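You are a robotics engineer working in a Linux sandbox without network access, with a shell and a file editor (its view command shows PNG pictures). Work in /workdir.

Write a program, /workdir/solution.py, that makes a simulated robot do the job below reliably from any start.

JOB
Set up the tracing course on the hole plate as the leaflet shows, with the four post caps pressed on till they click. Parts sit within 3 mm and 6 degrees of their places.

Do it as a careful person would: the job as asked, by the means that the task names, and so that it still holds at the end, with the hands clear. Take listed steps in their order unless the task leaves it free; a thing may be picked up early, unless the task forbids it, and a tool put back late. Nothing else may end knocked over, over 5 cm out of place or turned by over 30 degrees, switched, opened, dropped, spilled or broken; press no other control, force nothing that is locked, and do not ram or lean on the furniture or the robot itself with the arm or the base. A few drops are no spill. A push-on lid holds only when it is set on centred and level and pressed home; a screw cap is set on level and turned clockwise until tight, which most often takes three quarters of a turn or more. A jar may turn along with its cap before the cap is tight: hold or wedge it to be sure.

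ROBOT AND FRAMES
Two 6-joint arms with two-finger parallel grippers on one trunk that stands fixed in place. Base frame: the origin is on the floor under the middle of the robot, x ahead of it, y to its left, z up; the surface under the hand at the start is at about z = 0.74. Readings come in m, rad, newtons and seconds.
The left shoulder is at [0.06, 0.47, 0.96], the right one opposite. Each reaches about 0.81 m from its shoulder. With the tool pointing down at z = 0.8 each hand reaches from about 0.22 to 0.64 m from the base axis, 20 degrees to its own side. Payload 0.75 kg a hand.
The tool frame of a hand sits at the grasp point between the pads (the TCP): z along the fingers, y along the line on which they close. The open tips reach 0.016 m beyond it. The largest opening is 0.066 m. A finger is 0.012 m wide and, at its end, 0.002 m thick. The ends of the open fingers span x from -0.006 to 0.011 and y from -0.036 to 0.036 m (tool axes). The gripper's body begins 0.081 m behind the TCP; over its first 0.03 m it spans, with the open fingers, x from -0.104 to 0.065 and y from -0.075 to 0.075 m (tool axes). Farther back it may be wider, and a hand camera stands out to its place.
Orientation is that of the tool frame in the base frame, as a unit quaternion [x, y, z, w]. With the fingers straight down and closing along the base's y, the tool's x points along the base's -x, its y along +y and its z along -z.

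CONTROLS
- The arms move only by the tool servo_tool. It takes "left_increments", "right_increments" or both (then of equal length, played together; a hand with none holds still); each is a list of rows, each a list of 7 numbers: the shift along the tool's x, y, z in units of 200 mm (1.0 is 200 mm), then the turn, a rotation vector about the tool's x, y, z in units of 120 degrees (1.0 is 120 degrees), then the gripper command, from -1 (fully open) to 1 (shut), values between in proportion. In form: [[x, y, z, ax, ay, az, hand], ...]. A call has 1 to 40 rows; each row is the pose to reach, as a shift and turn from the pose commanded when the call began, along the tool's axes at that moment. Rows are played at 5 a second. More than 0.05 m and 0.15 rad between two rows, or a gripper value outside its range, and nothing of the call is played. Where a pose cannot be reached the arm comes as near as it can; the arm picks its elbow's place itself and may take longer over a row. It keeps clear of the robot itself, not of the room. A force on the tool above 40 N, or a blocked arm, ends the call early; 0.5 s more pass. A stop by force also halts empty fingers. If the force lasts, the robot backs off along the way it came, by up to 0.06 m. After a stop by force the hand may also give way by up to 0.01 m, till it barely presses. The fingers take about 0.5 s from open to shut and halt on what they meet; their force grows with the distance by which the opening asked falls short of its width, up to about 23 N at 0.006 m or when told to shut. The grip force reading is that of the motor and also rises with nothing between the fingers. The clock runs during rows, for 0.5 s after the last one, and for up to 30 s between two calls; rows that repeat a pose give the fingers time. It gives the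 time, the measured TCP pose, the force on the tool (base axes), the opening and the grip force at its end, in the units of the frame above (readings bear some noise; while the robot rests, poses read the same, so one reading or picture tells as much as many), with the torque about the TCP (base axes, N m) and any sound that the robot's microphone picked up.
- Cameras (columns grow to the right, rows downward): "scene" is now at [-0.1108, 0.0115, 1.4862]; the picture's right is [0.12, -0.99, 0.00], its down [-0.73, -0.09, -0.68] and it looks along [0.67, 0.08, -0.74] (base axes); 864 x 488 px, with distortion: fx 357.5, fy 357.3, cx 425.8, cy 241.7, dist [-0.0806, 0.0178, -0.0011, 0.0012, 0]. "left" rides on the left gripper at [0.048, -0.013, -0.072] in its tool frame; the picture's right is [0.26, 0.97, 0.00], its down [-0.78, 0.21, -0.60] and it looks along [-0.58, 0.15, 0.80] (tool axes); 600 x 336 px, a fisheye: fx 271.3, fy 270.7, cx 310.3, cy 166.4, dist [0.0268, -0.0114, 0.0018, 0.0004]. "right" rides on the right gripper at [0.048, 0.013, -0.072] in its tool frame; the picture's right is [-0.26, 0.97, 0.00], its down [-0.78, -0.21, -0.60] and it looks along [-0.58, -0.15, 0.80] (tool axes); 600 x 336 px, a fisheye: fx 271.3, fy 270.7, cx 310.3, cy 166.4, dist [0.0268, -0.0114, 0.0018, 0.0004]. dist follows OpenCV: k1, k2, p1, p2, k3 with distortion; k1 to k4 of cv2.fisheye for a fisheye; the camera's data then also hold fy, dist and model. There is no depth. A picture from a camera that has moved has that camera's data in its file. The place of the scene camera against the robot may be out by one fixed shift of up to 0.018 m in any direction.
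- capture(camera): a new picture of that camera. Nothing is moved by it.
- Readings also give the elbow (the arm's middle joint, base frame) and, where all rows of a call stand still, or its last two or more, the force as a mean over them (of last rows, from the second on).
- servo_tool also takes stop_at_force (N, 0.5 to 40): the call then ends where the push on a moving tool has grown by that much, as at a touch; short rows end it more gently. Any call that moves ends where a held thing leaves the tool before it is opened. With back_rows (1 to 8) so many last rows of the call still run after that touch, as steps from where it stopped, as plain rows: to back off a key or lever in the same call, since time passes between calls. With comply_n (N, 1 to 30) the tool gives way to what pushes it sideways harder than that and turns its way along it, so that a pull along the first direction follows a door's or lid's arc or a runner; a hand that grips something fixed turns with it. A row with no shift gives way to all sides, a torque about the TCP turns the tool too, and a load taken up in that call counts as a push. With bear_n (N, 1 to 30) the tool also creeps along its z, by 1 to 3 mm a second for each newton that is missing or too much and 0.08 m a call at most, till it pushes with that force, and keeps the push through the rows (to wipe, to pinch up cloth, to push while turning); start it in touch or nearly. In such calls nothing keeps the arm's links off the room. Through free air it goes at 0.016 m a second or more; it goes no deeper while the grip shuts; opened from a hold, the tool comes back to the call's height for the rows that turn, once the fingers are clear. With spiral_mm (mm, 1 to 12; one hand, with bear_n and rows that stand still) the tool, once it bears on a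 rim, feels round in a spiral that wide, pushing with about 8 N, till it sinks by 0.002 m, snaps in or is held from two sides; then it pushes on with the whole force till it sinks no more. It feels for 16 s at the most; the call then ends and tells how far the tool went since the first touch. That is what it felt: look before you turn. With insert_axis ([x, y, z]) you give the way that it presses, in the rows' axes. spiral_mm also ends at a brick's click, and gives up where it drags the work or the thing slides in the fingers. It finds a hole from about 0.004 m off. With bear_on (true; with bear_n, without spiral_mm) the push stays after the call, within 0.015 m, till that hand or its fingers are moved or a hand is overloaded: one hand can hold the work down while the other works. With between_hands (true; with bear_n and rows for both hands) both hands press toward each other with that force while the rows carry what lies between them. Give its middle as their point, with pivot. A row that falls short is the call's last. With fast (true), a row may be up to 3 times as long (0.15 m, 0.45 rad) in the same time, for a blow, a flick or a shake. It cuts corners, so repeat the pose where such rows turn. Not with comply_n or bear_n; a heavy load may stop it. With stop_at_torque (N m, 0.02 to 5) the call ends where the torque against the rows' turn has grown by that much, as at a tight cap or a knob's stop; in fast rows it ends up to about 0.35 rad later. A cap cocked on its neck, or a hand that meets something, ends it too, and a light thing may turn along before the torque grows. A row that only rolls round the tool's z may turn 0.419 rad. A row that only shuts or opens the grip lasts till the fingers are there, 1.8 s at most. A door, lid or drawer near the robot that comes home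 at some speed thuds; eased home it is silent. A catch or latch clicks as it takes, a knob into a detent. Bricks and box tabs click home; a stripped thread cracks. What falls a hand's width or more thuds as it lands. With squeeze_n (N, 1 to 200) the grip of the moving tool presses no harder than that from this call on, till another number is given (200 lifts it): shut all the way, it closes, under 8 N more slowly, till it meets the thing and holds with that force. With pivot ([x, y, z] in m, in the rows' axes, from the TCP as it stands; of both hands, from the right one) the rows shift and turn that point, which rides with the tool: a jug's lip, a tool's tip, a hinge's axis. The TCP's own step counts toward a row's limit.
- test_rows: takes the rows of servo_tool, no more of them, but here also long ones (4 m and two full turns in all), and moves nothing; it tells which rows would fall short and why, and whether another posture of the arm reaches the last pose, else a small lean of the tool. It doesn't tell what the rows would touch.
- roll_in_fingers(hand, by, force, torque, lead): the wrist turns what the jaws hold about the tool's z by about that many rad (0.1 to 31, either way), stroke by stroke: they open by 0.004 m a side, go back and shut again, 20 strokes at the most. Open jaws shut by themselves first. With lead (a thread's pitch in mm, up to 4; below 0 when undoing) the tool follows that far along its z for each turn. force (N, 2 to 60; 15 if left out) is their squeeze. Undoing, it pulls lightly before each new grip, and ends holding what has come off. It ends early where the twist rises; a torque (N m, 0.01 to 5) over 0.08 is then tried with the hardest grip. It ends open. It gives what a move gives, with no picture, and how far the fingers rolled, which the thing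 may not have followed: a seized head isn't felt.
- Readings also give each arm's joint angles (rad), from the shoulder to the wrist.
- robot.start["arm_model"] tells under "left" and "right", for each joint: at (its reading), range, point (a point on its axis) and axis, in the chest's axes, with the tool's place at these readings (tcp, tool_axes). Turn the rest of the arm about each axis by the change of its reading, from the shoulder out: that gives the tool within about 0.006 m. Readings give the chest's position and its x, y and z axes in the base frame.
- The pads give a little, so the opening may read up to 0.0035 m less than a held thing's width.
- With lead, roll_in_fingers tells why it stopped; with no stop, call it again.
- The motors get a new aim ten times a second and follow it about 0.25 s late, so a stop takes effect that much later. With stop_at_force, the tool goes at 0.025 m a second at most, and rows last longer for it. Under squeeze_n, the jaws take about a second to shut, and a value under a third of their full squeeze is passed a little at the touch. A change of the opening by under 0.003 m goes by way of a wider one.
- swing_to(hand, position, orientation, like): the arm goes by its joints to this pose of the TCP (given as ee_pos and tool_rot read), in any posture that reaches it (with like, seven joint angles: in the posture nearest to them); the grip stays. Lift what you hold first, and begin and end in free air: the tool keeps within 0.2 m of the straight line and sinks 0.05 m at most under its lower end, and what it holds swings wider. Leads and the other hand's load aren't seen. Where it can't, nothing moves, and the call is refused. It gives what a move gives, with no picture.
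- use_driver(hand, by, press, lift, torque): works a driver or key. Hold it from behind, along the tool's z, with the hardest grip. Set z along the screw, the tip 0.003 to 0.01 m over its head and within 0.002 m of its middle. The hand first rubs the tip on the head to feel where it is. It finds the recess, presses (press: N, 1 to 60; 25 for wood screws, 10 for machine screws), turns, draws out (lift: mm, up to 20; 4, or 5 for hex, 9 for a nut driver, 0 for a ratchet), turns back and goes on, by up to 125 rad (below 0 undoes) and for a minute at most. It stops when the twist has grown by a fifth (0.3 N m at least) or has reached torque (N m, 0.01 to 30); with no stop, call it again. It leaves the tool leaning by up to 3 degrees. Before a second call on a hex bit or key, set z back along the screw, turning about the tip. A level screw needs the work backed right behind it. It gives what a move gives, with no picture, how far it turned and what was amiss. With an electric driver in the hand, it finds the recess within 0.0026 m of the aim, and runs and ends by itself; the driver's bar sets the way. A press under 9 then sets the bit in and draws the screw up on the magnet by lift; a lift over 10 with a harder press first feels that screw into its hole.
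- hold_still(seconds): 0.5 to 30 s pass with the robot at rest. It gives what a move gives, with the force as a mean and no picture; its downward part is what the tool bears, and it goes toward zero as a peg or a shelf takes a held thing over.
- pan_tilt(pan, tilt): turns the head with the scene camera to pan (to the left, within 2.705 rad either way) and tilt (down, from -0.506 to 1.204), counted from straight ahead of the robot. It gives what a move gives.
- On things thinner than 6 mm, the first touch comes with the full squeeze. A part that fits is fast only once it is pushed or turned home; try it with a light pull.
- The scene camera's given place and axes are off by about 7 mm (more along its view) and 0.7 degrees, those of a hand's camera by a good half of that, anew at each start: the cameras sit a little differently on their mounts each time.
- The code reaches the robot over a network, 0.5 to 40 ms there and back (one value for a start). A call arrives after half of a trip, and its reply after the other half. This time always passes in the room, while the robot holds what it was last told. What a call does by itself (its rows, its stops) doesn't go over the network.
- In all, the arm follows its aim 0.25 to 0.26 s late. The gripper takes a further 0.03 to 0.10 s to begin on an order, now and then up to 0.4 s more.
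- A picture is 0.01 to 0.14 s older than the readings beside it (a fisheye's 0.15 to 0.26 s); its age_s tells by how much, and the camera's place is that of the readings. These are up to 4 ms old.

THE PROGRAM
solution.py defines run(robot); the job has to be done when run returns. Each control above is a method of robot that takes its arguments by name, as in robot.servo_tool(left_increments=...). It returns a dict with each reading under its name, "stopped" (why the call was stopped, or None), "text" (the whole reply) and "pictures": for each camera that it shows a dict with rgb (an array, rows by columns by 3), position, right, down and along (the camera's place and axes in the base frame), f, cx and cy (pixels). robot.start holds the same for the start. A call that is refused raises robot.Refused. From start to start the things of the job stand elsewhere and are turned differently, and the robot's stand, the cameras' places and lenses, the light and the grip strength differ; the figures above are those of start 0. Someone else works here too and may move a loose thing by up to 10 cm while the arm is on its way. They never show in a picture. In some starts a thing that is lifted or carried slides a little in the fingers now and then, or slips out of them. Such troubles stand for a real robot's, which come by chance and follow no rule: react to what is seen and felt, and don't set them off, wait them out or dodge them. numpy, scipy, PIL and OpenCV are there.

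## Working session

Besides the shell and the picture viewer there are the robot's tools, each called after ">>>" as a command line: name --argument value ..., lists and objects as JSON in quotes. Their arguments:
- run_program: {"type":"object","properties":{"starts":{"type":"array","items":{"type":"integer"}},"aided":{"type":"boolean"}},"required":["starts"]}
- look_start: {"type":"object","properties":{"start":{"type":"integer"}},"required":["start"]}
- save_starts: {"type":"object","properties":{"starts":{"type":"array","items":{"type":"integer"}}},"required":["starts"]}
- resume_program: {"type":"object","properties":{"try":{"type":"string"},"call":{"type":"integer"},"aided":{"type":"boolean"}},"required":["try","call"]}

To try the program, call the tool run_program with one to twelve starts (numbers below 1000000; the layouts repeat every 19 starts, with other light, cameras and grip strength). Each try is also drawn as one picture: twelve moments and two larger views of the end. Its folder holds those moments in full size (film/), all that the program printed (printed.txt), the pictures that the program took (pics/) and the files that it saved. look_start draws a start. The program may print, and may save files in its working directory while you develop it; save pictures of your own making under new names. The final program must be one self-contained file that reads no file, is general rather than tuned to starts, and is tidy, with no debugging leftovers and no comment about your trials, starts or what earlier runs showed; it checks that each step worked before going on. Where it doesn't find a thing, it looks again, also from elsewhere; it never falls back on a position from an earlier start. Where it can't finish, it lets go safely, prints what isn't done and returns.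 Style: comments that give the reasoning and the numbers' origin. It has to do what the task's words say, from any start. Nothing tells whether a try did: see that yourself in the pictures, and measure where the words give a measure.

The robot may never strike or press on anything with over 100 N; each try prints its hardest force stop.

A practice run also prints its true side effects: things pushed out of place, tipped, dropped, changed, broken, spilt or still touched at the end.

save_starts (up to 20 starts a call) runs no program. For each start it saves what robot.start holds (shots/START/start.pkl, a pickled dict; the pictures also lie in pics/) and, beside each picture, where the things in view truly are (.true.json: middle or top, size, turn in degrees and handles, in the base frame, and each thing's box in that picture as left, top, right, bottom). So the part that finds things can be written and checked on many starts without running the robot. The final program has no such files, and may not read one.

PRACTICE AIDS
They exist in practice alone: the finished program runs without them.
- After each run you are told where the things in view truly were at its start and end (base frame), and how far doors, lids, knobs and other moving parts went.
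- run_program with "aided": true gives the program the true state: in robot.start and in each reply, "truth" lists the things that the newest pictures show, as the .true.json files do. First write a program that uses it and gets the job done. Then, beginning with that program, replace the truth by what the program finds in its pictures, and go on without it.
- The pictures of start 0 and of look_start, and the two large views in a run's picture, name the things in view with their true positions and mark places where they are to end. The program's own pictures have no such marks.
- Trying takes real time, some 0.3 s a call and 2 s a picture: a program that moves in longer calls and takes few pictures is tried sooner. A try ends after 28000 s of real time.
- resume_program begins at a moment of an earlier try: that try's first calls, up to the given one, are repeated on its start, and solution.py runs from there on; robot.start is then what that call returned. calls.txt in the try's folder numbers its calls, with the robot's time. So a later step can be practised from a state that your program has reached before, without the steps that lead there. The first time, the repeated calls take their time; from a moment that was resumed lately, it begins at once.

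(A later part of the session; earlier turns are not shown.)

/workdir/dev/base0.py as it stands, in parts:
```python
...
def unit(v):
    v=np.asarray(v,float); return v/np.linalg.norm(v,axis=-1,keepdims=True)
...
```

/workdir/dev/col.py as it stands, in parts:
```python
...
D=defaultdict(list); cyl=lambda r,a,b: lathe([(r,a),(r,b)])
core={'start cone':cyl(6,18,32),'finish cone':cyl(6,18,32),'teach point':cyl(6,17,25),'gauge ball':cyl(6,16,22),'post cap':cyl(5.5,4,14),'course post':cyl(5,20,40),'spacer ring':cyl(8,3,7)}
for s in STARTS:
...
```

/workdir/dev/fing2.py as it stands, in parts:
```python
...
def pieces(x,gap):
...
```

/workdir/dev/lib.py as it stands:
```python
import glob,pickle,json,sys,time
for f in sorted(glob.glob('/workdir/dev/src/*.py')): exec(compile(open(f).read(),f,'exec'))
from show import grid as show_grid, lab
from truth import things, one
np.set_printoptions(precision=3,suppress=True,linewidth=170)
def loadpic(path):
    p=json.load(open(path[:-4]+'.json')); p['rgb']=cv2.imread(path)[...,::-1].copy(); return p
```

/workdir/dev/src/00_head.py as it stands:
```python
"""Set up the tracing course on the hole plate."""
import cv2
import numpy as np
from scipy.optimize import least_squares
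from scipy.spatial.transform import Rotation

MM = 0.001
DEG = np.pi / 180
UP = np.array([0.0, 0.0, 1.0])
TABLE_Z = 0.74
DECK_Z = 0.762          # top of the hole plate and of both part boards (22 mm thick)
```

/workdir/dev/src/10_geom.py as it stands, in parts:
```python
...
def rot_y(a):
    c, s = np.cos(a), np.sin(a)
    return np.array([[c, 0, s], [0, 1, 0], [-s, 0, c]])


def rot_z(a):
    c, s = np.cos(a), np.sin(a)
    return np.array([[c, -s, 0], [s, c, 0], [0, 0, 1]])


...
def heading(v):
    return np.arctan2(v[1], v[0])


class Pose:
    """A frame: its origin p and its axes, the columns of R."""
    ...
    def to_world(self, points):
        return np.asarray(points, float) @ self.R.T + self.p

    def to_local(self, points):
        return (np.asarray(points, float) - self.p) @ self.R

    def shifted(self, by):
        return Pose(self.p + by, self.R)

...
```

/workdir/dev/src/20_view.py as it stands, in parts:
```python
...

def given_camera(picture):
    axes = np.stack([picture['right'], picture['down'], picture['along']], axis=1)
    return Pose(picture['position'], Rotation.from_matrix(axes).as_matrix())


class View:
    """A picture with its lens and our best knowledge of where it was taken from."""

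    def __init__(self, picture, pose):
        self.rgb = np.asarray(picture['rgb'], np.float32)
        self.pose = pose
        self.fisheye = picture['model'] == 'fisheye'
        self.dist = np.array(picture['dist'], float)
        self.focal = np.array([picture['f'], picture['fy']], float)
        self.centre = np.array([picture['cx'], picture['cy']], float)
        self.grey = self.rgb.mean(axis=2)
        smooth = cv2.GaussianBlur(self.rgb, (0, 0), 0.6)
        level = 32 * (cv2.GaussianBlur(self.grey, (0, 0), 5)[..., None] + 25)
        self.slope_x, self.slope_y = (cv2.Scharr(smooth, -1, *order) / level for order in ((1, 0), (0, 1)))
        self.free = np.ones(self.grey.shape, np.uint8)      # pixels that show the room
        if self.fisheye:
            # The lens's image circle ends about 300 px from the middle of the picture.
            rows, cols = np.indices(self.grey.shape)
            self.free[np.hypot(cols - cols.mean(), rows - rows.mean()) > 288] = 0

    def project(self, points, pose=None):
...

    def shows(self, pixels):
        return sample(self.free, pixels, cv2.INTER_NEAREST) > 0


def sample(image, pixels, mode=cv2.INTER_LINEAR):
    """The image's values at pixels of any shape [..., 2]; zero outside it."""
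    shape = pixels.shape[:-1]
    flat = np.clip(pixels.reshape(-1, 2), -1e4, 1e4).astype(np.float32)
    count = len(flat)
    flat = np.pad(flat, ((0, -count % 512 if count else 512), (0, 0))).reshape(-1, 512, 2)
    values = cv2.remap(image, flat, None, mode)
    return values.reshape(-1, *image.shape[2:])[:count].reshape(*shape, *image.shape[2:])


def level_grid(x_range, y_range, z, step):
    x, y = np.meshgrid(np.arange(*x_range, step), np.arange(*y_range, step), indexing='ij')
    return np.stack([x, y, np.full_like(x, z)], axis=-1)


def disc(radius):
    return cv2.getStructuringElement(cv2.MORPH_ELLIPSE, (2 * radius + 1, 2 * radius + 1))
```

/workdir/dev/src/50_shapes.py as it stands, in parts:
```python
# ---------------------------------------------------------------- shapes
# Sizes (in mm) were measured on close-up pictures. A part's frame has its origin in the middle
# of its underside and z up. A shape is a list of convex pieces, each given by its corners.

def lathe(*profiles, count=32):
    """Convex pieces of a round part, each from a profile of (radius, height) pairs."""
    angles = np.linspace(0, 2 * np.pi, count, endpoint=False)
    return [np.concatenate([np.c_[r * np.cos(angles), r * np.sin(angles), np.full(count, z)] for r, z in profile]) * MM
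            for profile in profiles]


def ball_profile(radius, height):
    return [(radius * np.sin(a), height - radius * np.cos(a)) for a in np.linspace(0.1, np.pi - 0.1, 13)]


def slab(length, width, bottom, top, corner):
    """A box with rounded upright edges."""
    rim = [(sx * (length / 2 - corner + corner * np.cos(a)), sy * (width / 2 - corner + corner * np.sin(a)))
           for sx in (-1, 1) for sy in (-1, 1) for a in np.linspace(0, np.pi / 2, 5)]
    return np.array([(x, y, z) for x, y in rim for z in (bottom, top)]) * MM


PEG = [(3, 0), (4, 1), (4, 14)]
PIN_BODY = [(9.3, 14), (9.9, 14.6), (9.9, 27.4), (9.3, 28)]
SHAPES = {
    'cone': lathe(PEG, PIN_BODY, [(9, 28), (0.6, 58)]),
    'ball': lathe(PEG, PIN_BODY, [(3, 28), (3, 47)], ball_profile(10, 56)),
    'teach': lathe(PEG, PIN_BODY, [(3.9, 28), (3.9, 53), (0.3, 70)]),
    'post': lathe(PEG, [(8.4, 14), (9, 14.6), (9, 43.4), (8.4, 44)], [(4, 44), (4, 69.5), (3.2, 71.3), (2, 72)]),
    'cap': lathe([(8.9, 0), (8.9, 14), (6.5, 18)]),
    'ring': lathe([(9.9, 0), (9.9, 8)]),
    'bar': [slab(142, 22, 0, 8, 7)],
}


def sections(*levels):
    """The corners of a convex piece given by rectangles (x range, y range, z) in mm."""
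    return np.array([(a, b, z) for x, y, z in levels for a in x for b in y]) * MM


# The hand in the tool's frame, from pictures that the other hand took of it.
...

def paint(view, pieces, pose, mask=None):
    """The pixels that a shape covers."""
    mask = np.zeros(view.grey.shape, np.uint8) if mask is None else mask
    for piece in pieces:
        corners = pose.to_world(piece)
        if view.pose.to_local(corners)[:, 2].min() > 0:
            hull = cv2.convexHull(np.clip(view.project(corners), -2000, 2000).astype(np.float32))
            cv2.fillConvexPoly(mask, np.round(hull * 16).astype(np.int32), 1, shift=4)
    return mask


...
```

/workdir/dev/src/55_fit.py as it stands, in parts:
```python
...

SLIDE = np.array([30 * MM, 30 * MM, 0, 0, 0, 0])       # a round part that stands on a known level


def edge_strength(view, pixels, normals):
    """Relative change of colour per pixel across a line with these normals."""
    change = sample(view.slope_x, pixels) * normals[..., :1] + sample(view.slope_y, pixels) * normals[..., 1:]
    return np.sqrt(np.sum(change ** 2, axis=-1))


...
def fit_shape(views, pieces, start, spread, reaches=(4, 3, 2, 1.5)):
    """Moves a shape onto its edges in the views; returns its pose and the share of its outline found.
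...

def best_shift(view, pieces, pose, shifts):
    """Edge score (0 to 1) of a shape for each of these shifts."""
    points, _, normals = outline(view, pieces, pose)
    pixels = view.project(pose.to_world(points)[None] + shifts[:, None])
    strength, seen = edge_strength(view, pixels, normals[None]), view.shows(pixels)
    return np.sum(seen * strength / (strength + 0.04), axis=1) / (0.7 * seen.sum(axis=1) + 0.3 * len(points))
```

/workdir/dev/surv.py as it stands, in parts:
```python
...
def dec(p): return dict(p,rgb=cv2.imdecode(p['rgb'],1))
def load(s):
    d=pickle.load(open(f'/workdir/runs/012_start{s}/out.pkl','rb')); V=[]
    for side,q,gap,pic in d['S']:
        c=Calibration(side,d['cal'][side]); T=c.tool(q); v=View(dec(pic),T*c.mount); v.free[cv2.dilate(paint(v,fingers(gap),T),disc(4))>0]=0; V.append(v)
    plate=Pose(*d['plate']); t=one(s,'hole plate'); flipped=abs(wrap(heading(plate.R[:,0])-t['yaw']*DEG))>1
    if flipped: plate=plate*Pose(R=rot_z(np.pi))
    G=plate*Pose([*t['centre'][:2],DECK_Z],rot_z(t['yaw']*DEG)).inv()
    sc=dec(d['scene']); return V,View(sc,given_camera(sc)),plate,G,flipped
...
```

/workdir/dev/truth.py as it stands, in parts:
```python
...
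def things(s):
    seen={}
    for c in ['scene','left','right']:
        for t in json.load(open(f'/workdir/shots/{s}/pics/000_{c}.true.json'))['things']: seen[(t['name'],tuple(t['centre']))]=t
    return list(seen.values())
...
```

```bash
cd /workdir/dev; python - <<'EOF'
s=open('src/00_head.py').read()
s=s.replace("from scipy.spatial.transform","from scipy.spatial import ConvexHull\nfrom scipy.spatial.transform")
open('src/00_head.py','w').write(s)
s=open('src/20_view.py').read()
s=s.replace('''def given_camera''','''# log(red / green) and log(blue / green) of each material under white light, then their tolerances.
COLOURS = {'red': (1.1, -0.08, 0.5, 0.25), 'green': (-0.85, -0.53, 0.5, 0.3), 'blue': (-0.48, 0.62, 0.3, 0.35),
           'orange': (0.52, -1.25, 0.18, 0.55), 'brass': (0.25, -0.95, 0.15, 0.48), 'wood': (0.18, -0.3, 0.11, 0.15),
           'steel': (0.03, -0.04, 0.11, 0.17), 'black': (0, 0, 0.2, 0.25)}


def white_of(picture):
    """A camera's colour cast: the table, plate and walls that fill its picture are grey."""
    pixels = np.asarray(picture['rgb'], np.float32)[::3, ::3].reshape(-1, 3)
    top = pixels.max(axis=1)
    greys = pixels[(np.ptp(pixels, axis=1) < 0.25 * top) & (top > 80) & (top < 240)]
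    return np.median(greys / greys[:, 1:2], axis=0) if len(greys) else np.ones(3, np.float32)


def given_camera''')
s=s.replace('''    def __init__(self, picture, pose):
        self.rgb = np.asarray(picture['rgb'], np.float32)
''','''    def __init__(self, picture, pose, white=1.0):
        self.rgb = np.asarray(picture['rgb'], np.float32) / white
        self.colours = {}
''')
s=s.replace('''    def shows(self, pixels):
        return sample(self.free, pixels, cv2.INTER_NEAREST) > 0
''','''    def shows(self, pixels):
        return sample(self.free, pixels, cv2.INTER_NEAREST) > 0

    def colour(self, name):
        """How much (0 to 1) each pixel looks like this material."""
        if name not in self.colours:
            red, green, blue = cv2.split(np.log(cv2.GaussianBlur(self.rgb, (0, 0), 0.6) + 8))
            u, v, u_range, v_range = COLOURS[name]
            like = 1 / (1 + (((red - green - u) / u_range) ** 2 + ((blue - green - v) / v_range) ** 2) ** 2)
            if name == 'black':     # black parts have a third of the table's brightness, steel in shadow 0.6
                like /= 1 + (self.grey / (0.52 * np.median(self.grey[self.free > 0]) + 1)) ** 8
            self.colours[name] = like.astype(np.float32)
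        return self.colours[name]
''')
open('src/20_view.py','w').write(s)

s=open('src/50_shapes.py').read()
hand=s[s.index("def sections"):s.index("def paint")]
open('src/50_shapes.py','w').write('''

# ---------------------------------------------------------------- shapes

class Shape:
    """A solid made of convex pieces, each given by its corners."""

    def __init__(self, pieces):
        self.pieces = pieces
        self.hulls = [ConvexHull(piece) for piece in pieces]
        faces = [np.unique(hull.equations.round(6), axis=0) for hull in self.hulls]
        self.faces = np.concatenate(faces)
        self.first_faces = np.cumsum([0] + [len(some) for some in faces[:-1]])

    def skin(self, spacing):
        """Points about this far apart along all edges."""
        points = [np.concatenate(self.pieces)]
        for hull in self.hulls:
            ends = hull.points[np.concatenate([hull.simplices[:, pair] for pair in ([0, 1], [1, 2], [0, 2])])]
            shares = np.linspace(0, 1, int(2 * np.ptp(hull.points, axis=0).max() / spacing) + 2)[:, None, None]
            points.append((ends[:, 0] * (1 - shares) + ends[:, 1] * shares).reshape(-1, 3))
        points = np.concatenate(points)
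        return points[np.unique(np.round(points / spacing), axis=0, return_index=True)[1]]

    def distance(self, points):
        """A lower bound of each point's distance from the solid; negative inside."""
        heights = points @ self.faces[:, :3].T + self.faces[:, 3]
        return np.maximum.reduceat(heights, self.first_faces, axis=1).min(axis=1)

    def hides(self, points, eye):
        """Whether the solid stands between each point and the eye."""
        here = points @ self.faces[:, :3].T + self.faces[:, 3] + 0.08 * MM
        rise = (eye - points) @ self.faces[:, :3].T + 1e-12
        enters = np.maximum.reduceat(np.where(rise < 0, -here / rise, 0), self.first_faces, axis=1)
        leaves = np.minimum.reduceat(np.where(rise > 0, -here / rise, 1), self.first_faces, axis=1)
        return (np.maximum(enters, 0) < leaves).any(axis=1)


def lathe(*profiles, count=24):
    """Convex pieces of a round part, each from a profile of (radius, height) pairs in mm."""
    angles = np.linspace(0, 2 * np.pi, count, endpoint=False)
    return [np.concatenate([np.c_[r * np.cos(angles), r * np.sin(angles), np.full(count, z)] for r, z in profile]) * MM
            for profile in profiles]


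def ball_profile(radius, height, count=9):
    return [(radius * np.sin(a), height - radius * np.cos(a)) for a in np.linspace(0.2, np.pi - 0.2, count)]


def slab(length, width, bottom, top, corner):
    """A box with rounded upright edges, in mm."""
    rim = [(sx * (length / 2 - corner + corner * np.cos(a)), sy * (width / 2 - corner + corner * np.sin(a)))
           for sx in (-1, 1) for sy in (-1, 1) for a in np.linspace(0, np.pi / 2, 4)]
    return np.array([(x, y, z) for x, y in rim for z in (bottom, top)]) * MM


'''+hand+'''def paint(view, pieces, pose):
    """The pixels that these convex pieces cover."""
    mask = np.zeros(view.grey.shape, np.uint8)
    for piece in pieces:
        corners = pose.to_world(piece)
        if view.pose.to_local(corners)[:, 2].max() > 0:
            hull = cv2.convexHull(np.clip(view.project(corners), -2000, 2000).astype(np.float32))
            cv2.fillConvexPoly(mask, np.round(hull * 16).astype(np.int32), 1, shift=4)
    return mask


def outline(view, shape, pose, spacing=3.0):
    """Points (part frame) some pixels apart along a shape's visible edges, their pixels and outward normals."""
    eye = pose.to_local(view.pose.p)
    points, tangents = [], []
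    for piece in shape.pieces:
        along = unit(piece.mean(axis=0) - eye)
        across = unit(np.cross(along, [0.3, 0.5, 0.81]))
        ahead = (piece - eye) @ np.c_[across, np.cross(along, across), along]
        flat = (ahead[:, :2] / np.maximum(ahead[:, 2:], 1e-3) * view.focal[0]).astype(np.float32)
        ring = cv2.convexHull(flat, returnPoints=False).ravel()
        ring = np.r_[ring, ring[0]]
        marks = np.r_[0, np.cumsum(np.linalg.norm(np.diff(flat[ring], axis=0), axis=1))]
        at = np.arange(spacing / 2, min(marks[-1], 3000), spacing)
        edge = np.searchsorted(marks, at) - 1
        share = ((at - marks[edge]) / (marks[edge + 1] - marks[edge]))[:, None]
        first, second = piece[ring[edge]], piece[ring[edge + 1]]
        points.append(first * (1 - share) + second * share)
        tangents.append(unit(second - first))
    points, tangents = np.concatenate(points), np.concatenate(tangents)
    visible = ~shape.hides(points, eye)
    points, tangents = points[visible], tangents[visible]
    pixels = view.project(pose.to_world(points))
    run = unit(view.project(pose.to_world(points + 0.1 * MM * tangents)) - pixels)
    return points, pixels, np.c_[run[:, 1], -run[:, 0]]
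''')
open('src/52_parts.py','w').write('''

# ---------------------------------------------------------------- the parts and the leaflet
# Sizes are in mm and were measured on close-up pictures. A part's frame has its origin in the
# middle of its underside, z up and, for a contour, x along the bar.

class Kind:
    """One sort of part. It has its colour up to the height tinted, most of it about the height middle."""

    def __init__(self, name, family, pieces, colour, tinted, middle, width, grips):
        self.name, self.family, self.colour = name, family, colour
        self.tinted, self.middle, self.width = tinted * MM, middle * MM, width * MM
        self.grips = np.array(grips) * MM       # heights at which the pads may hold it, best first
        self.shape = Shape(pieces)
        self.skin = self.shape.skin(4 * MM)
        self.height = self.skin[:, 2].max()
        self.pegged = family in ('pin', 'post')
        # In a hole the peg does not show.
        self.seated_shape = Shape(pieces[1:]) if self.pegged else self.shape


def pin(name, colour, tinted, middle, *head):
    body = [(9.3, 14), (9.9, 14.6), (9.9, 27.4), (9.3, 28)]
    return Kind(name, 'pin', lathe(PEG_PROFILE, body, *head), colour, tinted, middle, 20, (23, 25.5, 21))


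def contour(name, colour, half_wire):
    """A bar with a hole near each end and a 5 mm wire, symmetric about the middle, on two collars."""
    path = np.array(half_wire + [(-x, z) for x, z in half_wire[-2::-1]])
    knots = [lathe(ball_profile(2.5, z, 4), count=8)[0] + [x * MM, 0, 0] for x, z in path]
    marks = [lathe(profile, count=16)[0] + [side * x * MM, 0, 0] for side in (-1, 1)
             for x, profile in ((60, [(4.5, 8), (4.5, 8.05)]), (35.5, [(4.3, 8), (4.3, 10)]))]
    wire = [np.concatenate(pair) for pair in zip(knots, knots[1:])]
    return Kind(name, 'contour', [slab(142, 22, 0, 8, 7)] + marks + wire, colour, 8.02, 4, 22, (5.5, 7.5))


PEG = 14 * MM               # length of the 8 mm peg under each pin and post
PEG_PROFILE = [(3, 0), (4, 1), (4, 14)]
START_CONE = pin('start cone', 'green', 58, 27, [(9, 28), (0.6, 58)])
FINISH_CONE = pin('finish cone', 'red', 58, 27, [(9, 28), (0.6, 58)])
BALL = pin('gauge ball', 'black', 28.1, 19, [(3, 28), (3, 47)], ball_profile(10, 56))
TEACH = pin('teach point', 'brass', 70, 26, [(3.9, 28), (3.9, 53), (0.3, 70)])
POST = Kind('post', 'post', lathe(PEG_PROFILE, [(8.4, 14), (9, 14.6), (9, 43.4), (8.4, 44)],
                                  [(4, 44), (4, 69.5), (3.2, 71.3), (2, 72)]), 'steel', 72, 32, 18, (33, 38, 27))
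ZIGZAG = contour('zigzag contour', 'black', [(35.5, 10), (35.5, 52), (32, 58), (15, 32), (0, 62)])
WAVE = contour('wave contour', 'blue', [(35.5, 10), (35, 32), (30, 52), (22, 59.5), (13, 50), (0, 33)])
ARCH = contour('arch contour', 'red', [(35.5, 10), (35.5, 35), (32, 50), (24, 61), (13, 67.5), (0, 69.5)])
RING = Kind('ring', 'ring', lathe([(9.9, 0), (9.9, 8)], [(4.5, 8), (4.5, 8.05)]), 'steel', 8.02, 4, 20, (7.8,))
CAP = Kind('cap', 'cap', lathe([(8.9, 0), (8.9, 14), (6.5, 18)]), 'orange', 18, 9, 18, (10, 12))

STEM_TOP = 58 * MM          # of a post above the plate; its shoulder is at 30 mm
# The leaflet's steps in their order: the part, its holes and the height of its underside above the plate.
COURSE = [(START_CONE, ['A2'], -14), (FINISH_CONE, ['F3'], -14), (BALL, ['D3'], -14), (TEACH, ['C2'], -14),
          *[(POST, [hole], -14) for hole in ('B1', 'E1', 'B4', 'E4')],
          (ZIGZAG, ['B4', 'E4'], 30), (WAVE, ['B1', 'E1'], 30), (ARCH, ['B1', 'B4'], 38),
          *[(RING, [hole], 38) for hole in ('E1', 'E4')],
          *[(CAP, [hole], 47) for hole in ('B1', 'E1', 'B4', 'E4')]]

PLATE_SIZE = np.array([0.25, 0.18])
BOARD_SIZE = np.array([0.25, 0.21])
BOARD = Shape([slab(*BOARD_SIZE / MM, -22, 0, 5)])


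class Part:
    def __init__(self, kind, pose):
        self.kind, self.pose = kind, pose

    @property
    def middle(self):
        return self.pose.to_world(self.kind.middle * UP)


def shape_at(kind, pose):
    """What shows of a part at this pose."""
    in_hole = abs(pose.p[2] - (DECK_Z - PEG)) < 4 * MM and pose.R[2, 2] > 0.9
    return kind.seated_shape if in_hole else kind.shape
''')
s=open('src/55_fit.py').read()
s=s.replace("pieces","shape")
s=s[:s.index("def best_shift")]+'''def likeness(view, kind, pose, shifts):
    """How well (0 to 1) a part fits a picture at each of these shifts, and the share of it that is in view.

    Half of the score is for edges along its outline, half for its colour inside and not outside.
    """
    size = view.focal[0] * kind.width / np.linalg.norm(pose.p - view.pose.p)
    points, _, normals = outline(view, shape_at(kind, pose), pose, max(2.0, size / 6))
    pixels = view.project(pose.to_world(points)[None] + shifts[:, None])
    seen = view.shows(pixels)
    strength = edge_strength(view, pixels, normals[None])
    edges = np.sum(seen * strength / (strength + 0.04), axis=1) / (seen.sum(axis=1) + 3)
    tinted = seen & (points[:, 2] <= kind.tinted)
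    inside, outside = (sample(view.colour(kind.colour), pixels + normals * step * max(1.5, size / 12)) for step in (-1, 1))
    # Steel looks like the table and the plate, so there its surroundings say nothing.
    colour = inside * (1 - (0.25 if kind.colour == 'steel' else 0.8) * outside)
    return (edges + np.sum(tinted * colour, axis=1) / (tinted.sum(axis=1) + 3)) / 2, seen.mean(axis=1)
'''
s=s.replace("SLIDE = np.array([30 * MM, 30 * MM, 0, 0, 0, 0])       # a round part that stands on a known level\n\n\n","")
open('src/55_fit.py','w').write(s)
open('src/70_search.py','w').write('''

# ---------------------------------------------------------------- finding things

def on_deck(decks, point, margin=0.0):
    """Whether a point lies over the plate or a board; a deck is (pose, size)."""
    return any(np.all(np.abs(pose.to_local(point)[:2]) < size / 2 + margin) for pose, size in decks)


def best_views(views, kind, pose, count):
    """The views that show a part at this pose best: whole and from near."""
    points = pose.to_world(kind.skin[::max(1, len(kind.skin) // 12)])
    merit = np.array([np.mean(view.shows(view.project(points))) ** 2 / np.linalg.norm(pose.p - view.pose.p)
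                      for view in views])
    return [views[k] for k in np.argsort(-merit)[:count] if merit[k] > max(0.45 * merit.max(), 0.6)]


def score_grid(views, kind, pose, reach, step):
    """Level shifts within reach and a part's likeness at each, as a mean over the views.

    The views disagree by a millimetre or two, so each counts with its best score one step around.
    """
    count = int(round(reach / step))
    shifts = level_grid(*[(-count * step, (count + 0.5) * step)] * 2, 0, step)
    total, weight = 0, 0.05
    for view in views:
        score, seen = (x.reshape(shifts.shape[:2]) for x in likeness(view, kind, pose, shifts.reshape(-1, 3)))
        total = total + seen * (0.7 * cv2.dilate(score, np.ones((3, 3))) + 0.3 * score)
        weight = weight + seen
    return shifts.reshape(-1, 3), (np.zeros(shifts.shape[:2]) + total / weight).ravel()


def play(kind, pose):
    """How far a resting part may be from a first guess: shifts and turns along its own axes."""
    if kind.family == 'contour':        # it may lie askew across the board's blocks
        return np.array([6 * MM, 6 * MM, 4 * MM, 1 * DEG, 2 * DEG, 6 * DEG])
    if abs(pose.R[2, 2]) > 0.9:
        return np.array([4 * MM, 4 * MM, 1.2 * MM, 0, 0, 0])
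    vertical = np.abs(pose.R[2])
    return np.r_[(4 - 2.8 * vertical) * MM, (1 + 9 * vertical[:2]) * DEG, 0]


def refine(views, kind, pose, spread=None):
    """A part's pose fitted to the views, and its likeness there."""
    views = best_views(views, kind, pose, 3)
    if not views:
        return pose, 0.0
    reaches = (7, 5, 3, 2, 1.5) if kind.family == 'contour' else (3, 2, 1.5)
    pose = fit_shape(views, shape_at(kind, pose), pose, play(kind, pose) if spread is None else spread, reaches)[0]
    return pose, score_grid(views, kind, pose, 0.6 * MM, 0.6 * MM)[1].max()


def resting_poses(kind, point, level, toppled):
    """The ways in which a part may stand or, if toppled, lie on a level with its middle over a point."""
    x, y = point[:2]
    if kind.family == 'contour':
        lift = 4 * MM if level == DECK_Z else 0     # halfway between the board and its 8 mm blocks
        return [] if toppled else [Pose([x, y, level + lift], rot_z(yaw)) for yaw in np.arange(0, 180, 7.5) * DEG]
    if not toppled:
        sunk = [PEG] if kind.pegged and level == DECK_Z else []
        return [Pose([x, y, level - depth]) for depth in sunk + [0]]
    axes = [rot_z(yaw) @ rot_y(np.pi / 2) for yaw in np.arange(0, 360, 15) * DEG]
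    poses = [Pose(np.array([x, y, level + kind.width / 2]) - kind.middle * R[:, 2], R) for R in axes]
    return poses + ([Pose([x, y, level + kind.height], rot_y(np.pi))] if kind is CAP else [])


class Survey:
    """What a set of views shows of a stretch of the table."""

    STEP = 2.5 * MM

    def __init__(self, views, x_range, y_range):
        self.views, self.ranges = views, (x_range, y_range)
        self.projections = {}

    def blobs(self, colour, z, smallest):
        """Patches of the level z that have a colour in most views, as their points; smallest is an area."""
        grid = level_grid(*self.ranges, z, self.STEP)
        if z not in self.projections:
            pixels = [view.project(grid).astype(np.float32) for view in self.views]
            weights = [view.shows(at) / np.sum((grid - view.pose.p) ** 2, axis=2) for view, at in zip(self.views, pixels)]
            self.projections[z] = pixels, np.float32(weights / (np.sum(weights, axis=0) + 1))
        share = sum(sample(view.colour(colour), at) * weight for view, at, weight in zip(self.views, *self.projections[z]))
        # The closing bridges the wire that crosses a contour's bar.
        mask = cv2.morphologyEx(np.uint8(share > 0.45), cv2.MORPH_CLOSE, disc(1))
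        count, labels, stats, _ = cv2.connectedComponentsWithStats(mask)
        return [grid[labels == k] for k in range(1, count) if stats[k, 4] * self.STEP ** 2 > smallest]

    def boards(self):
        found = []
        for points in self.blobs('wood', DECK_Z, 0.4 * BOARD_SIZE.prod()):
            middle, size, angle = cv2.minAreaRect(np.float32(points[:, :2]))
            pose = Pose([*middle, DECK_Z], rot_z((angle + 90 * (size[1] > size[0])) * DEG))
            near = sorted(self.views, key=lambda view: np.linalg.norm(view.pose.p - pose.p))[:6]
            spread = np.array([8 * MM, 8 * MM, 0, 0, 0, 3 * DEG])
            found.append(fit_shape(near, BOARD, pose, spread, (9, 6, 4, 2))[0])
        return found

    def leads(self, kind, decks, everywhere):
        """Places worth a closer look for this kind, as (point, level, reach)."""
        if kind.colour == 'steel':      # no colour gives it away: comb the decks, or else everything
            tiles = level_grid(*self.ranges, DECK_Z, 0.04).reshape(-1, 3)
            return [(tile, level, 0.022) for tile in tiles for level in (DECK_Z, TABLE_Z)
                    if (on_deck(decks, tile, 0.015) if level == DECK_Z else everywhere and not on_deck(decks, tile, -0.015))]
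        leads, is_bar = [], kind.family == 'contour'
        for level, z in ((TABLE_Z, 0.745 if is_bar else 0.756), (DECK_Z, 0.771)):
            for points in self.blobs(kind.colour, z, (25 * MM if is_bar else 10 * MM) ** 2):
                middle, size, _ = cv2.minAreaRect(np.float32(points[:, :2]))
                middle = np.array([*middle, z]) if is_bar else points.mean(axis=0)
                if (0.05 < max(size) < 0.18 if is_bar else max(size) < 0.08) and (
                        on_deck(decks, middle, 0.01) if level == DECK_Z else not on_deck(decks, middle, -0.005)):
                    leads.append((middle, level, 0.008 + (0.142 - min(max(size), 0.142)) / 2 * is_bar))
        return leads

    def find(self, kind, decks, known, wanted=1):
        """Up to wanted parts of this kind apart from the known ones, the likeliest first."""
        found = []
        for toppled, everywhere in ((False, False), (False, True), (True, True)):
            if everywhere and not toppled and kind.colour != 'steel':
                continue
            guesses = []
            for point, level, reach in self.leads(kind, decks, everywhere):
                poses = resting_poses(kind, point, level, toppled)
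                views = best_views(self.views, kind, poses[0], 3) if poses else []
                for pose in poses if views else []:
                    shifts, scores = score_grid(views, kind, pose, reach, max(2 * MM, reach / 12))
                    guesses.append((scores.max(), pose.shifted(shifts[scores.argmax()])))
            for _, pose in sorted(guesses, key=lambda guess: -guess[0])[:3 * wanted + 3]:
                pose, score = refine(self.views, kind, pose)
                found.append((score, Part(kind, pose)))
            chosen = []
            for score, part in sorted(found, key=lambda entry: -entry[0]):
                others = known + [other for _, other in chosen]
                if score > FOUND and all(other.kind.shape.distance(other.pose.to_local([part.middle]))[0] > 3 * MM for other in others):
                    chosen.append((score, part))
            self.last = sorted(found, key=lambda entry: -entry[0])
            if len(chosen) >= wanted and chosen[wanted - 1][0] > SURE:
                break
        return [part for _, part in chosen[:wanted]]


FOUND, SURE = 0.5, 0.6
''')
s=open('surv.py').read()
s=s.replace("V=[]\n","V=[]; W={}\n").replace("v=View(dec(pic),T*c.mount)","W.setdefault(side,white_of(dec(pic))); v=View(dec(pic),T*c.mount,W[side])")
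open('surv.py','w').write(s)
EOF
cat > t_find.py <<'EOF'
from surv import *
NAMES={'post':'course post','ring':'spacer ring','cap':'post cap'}
for s in map(int,sys.argv[1:]):
    V,sc,plate,G,fl=load(s); t0=time.time(); S=Survey([V[k] for k in (0,3,8,11)]+V[16:28],(0.22,0.74),(-0.66,0.5)); B=S.boards(); decks=[(plate,PLATE_SIZE)]+[(b,BOARD_SIZE) for b in B]
    print(s,'boards',[(b.p[:2].round(3).tolist(),round(heading(b.R[:,0])/DEG,1).item()) for b in B],'%.1f'%(time.time()-t0)); known=[]
    for kind,n in ((ARCH,1),(WAVE,1),(ZIGZAG,1),(START_CONE,1),(FINISH_CONE,1),(BALL,1),(TEACH,1),(CAP,4),(POST,4),(RING,2)):
        t0=time.time(); P=S.find(kind,decks,known,n); known+=P; T=[G.to_world(t['centre']) for t in things(s) if t['name']==NAMES.get(kind.name,kind.name)]
        err=[min([np.linalg.norm(p.pose.to_world(kind.height/2*UP)-t) for p in P] or [9]) for t in T]
        sc=[[x for x,p in S.last if p is q][0] for q in P]; other=[x for x,p in S.last if all(np.linalg.norm(p.middle-q.middle)>0.015 for q in P)]
        print('  ',kind.name[:6].ljust(6),len(P),'err',(np.array(err)/MM).round(0),'sc',np.round(sc,2),'next %.2f'%max(other+[0]),'t %.1f'%(time.time()-t0),'LY' if any(p.pose.R[2,2]<.9 for p in P) else '')
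EOF
python t_find.py 5 18
```

```text
5 boards [([0.468, 0.27], 4.3), ([0.478, -0.279], -179.8)] 1.0
   arch c 1 err [1.] sc [0.67] next 0.00 t 2.8 
   wave c 1 err [2.] sc [0.58] next 0.00 t 1.7 
   zigzag 1 err [1.] sc [0.66] next 0.44 t 4.1 
   start  1 err [2.] sc [0.64] next 0.00 t 0.5 
   finish 1 err [3.] sc [0.67] next 0.00 t 0.1 
   gauge  1 err [1.] sc [0.64] next 0.43 t 0.3 
   teach  1 err [1.] sc [0.62] next 0.00 t 0.2 
   cap    4 err [1. 1.] sc [0.7  0.69 0.69 0.69] next 0.34 t 0.3 
   post   4 err [294. 339. 385. 432.] sc [0.64 0.64 0.62 0.62] next 0.62 t 17.8 
   ring   2 err [2. 1.] sc [0.75 0.75] next 0.63 t 2.3 
18 boards [([0.479, -0.329], 179.6), ([0.478, 0.221], -179.8)] 0.4
   arch c 1 err [2.] sc [0.62] next 0.00 t 2.6 
   wave c 1 err [2.] sc [0.59] next 0.00 t 2.1 
   zigzag 1 err [2.] sc [0.64] next 0.26 t 4.5 
   start  1 err [1.] sc [0.63] next 0.48 t 0.7 LY
   finish 1 err [3.] sc [0.63] next 0.00 t 0.1 
   gauge  1 err [1.] sc [0.68] next 0.46 t 0.3 
   teach  1 err [3.] sc [0.62] next 0.00 t 0.2 
   cap    4 err [2. 2.] sc [0.71 0.7  0.68 0.58] next 0.31 t 1.0 
   post   4 err [129. 158. 195. 237.] sc [0.66 0.65 0.64 0.64] next 0.64 t 219.2 LY
   ring   2 err [1. 2.] sc [0.73 0.72] next 0.56 t 1.9 
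```

```bash
cd /workdir/dev && ls -la . src && wc -l src/*.py && ls ../runs
```

```text
.:
total 26356
drwxr-xr-x 3 agent agent     4096 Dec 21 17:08 .
drwxr-xr-x 7 agent agent     4096 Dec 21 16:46 ..
-rw-r--r-- 1 agent agent     5325 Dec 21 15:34 base0.py
-rw-r--r-- 1 agent agent      861 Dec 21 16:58 body.py
-rw-r--r-- 1 agent agent     2479 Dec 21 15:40 cal0.py
-rw-r--r-- 1 agent agent      599 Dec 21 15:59 cal2.pkl
-rw-r--r-- 1 agent agent      703 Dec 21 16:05 cal3.py
-rw-r--r-- 1 agent agent      845 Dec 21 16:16 cal4.py
-rw-r--r-- 1 agent agent      851 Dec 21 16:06 chk.py
-rw-r--r-- 1 agent agent     1719 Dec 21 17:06 col.py
-rw-r--r-- 1 agent agent     1100 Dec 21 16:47 con.py
-rw-r--r-- 1 agent agent      420 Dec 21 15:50 devlog.py
-rw-r--r-- 1 agent agent     3216 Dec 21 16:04 dims.py
-rw-r--r-- 1 agent agent     1106 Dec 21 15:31 e1.py
-rw-r--r-- 1 agent agent     2299 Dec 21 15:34 e2.py
-rw-r--r-- 1 agent agent     1021 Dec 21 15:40 e3.py
-rw-r--r-- 1 agent agent     1400 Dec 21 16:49 e4.py
-rw-r--r-- 1 agent agent     1519 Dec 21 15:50 e4b.py
-rw-r--r-- 1 agent agent      697 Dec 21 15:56 e5.py
-rw-r--r-- 1 agent agent     1736 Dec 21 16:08 e6.py
-rw-r--r-- 1 agent agent      792 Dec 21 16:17 fing.py
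-rw-r--r-- 1 agent agent     2384 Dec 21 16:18 fing2.py
-rw-r--r-- 1 agent agent      700 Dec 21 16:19 fing3.py
-rw-r--r-- 1 agent agent      437 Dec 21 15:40 fr0.py
-rw-r--r-- 1 agent agent      868 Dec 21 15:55 fr1.py
-rw-r--r-- 1 agent agent     2128 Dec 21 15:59 geo.py
-rw-r--r-- 1 agent agent      757 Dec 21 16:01 geo2.py
-rw-r--r-- 1 agent agent      724 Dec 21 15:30 kin_an.py
-rw-r--r-- 1 agent agent      771 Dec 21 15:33 leaf.py
-rw-r--r-- 1 agent agent      370 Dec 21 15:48 lib.py
-rw-r--r-- 1 agent agent      945 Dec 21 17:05 mos.py
-rw-r--r-- 1 agent agent 26760007 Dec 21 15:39 pnp0.pkl
-rw-r--r-- 1 agent agent     2943 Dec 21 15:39 pnp0.py
-rw-r--r-- 1 agent agent     1310 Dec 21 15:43 reach.py
-rw-r--r-- 1 agent agent      303 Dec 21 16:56 sh.py
-rw-r--r-- 1 agent agent      446 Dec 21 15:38 show.py
-rw-r--r-- 1 agent agent    15188 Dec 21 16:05 sight2.pkl
-rw-r--r-- 1 agent agent    16784 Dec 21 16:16 sight6.pkl
drwxr-xr-x 2 agent agent     4096 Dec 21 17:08 src
-rw-r--r-- 1 agent agent      619 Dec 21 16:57 stiff.py
-rw-r--r-- 1 agent agent     1430 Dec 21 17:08 surv.py
-rw-r--r-- 1 agent agent     1175 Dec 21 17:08 t_find.py
-rw-r--r-- 1 agent agent      378 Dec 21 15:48 t_plate.py
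-rw-r--r-- 1 agent agent      313 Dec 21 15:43 truth.py
-rw-r--r-- 1 agent agent     3932 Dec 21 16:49 x0.py
-rw-r--r-- 1 agent agent     2322 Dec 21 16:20 x1.py
-rw-r--r-- 1 agent agent     2911 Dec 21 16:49 x2.py
-rw-r--r-- 1 agent agent     1706 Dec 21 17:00 x3.py

src:
total 76
drwxr-xr-x 2 agent agent 4096 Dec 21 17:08 .
drwxr-xr-x 3 agent agent 4096 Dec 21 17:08 ..
-rw-r--r-- 1 agent agent  368 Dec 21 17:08 00_head.py
-rw-r--r-- 1 agent agent 4249 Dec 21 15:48 10_geom.py
-rw-r--r-- 1 agent agent 5226 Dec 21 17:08 20_view.py
-rw-r--r-- 1 agent agent 5959 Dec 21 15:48 30_plate.py
-rw-r--r-- 1 agent agent 7506 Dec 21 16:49 40_arm.py
-rw-r--r-- 1 agent agent 1485 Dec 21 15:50 45_calib.py
-rw-r--r-- 1 agent agent 5707 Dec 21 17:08 50_shapes.py
-rw-r--r-- 1 agent agent 4135 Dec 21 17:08 52_parts.py
-rw-r--r-- 1 agent agent 3877 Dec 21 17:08 55_fit.py
-rw-r--r-- 1 agent agent 7940 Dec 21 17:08 70_search.py
   14 src/00_head.py
  127 src/10_geom.py
  105 src/20_view.py
  120 src/30_plate.py
  151 src/40_arm.py
   33 src/45_calib.py
  110 src/50_shapes.py
   76 src/52_parts.py
   72 src/55_fit.py
  142 src/70_search.py
  950 total
002_start1
003_start2
004_start2
005_start2
006_start2
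007_start2
008_start3
009_start6
010_start13
011_start13
012_start0
012_start1
012_start10
012_start15
012_start16
012_start18
012_start4
012_start5
012_start7
012_start8
```

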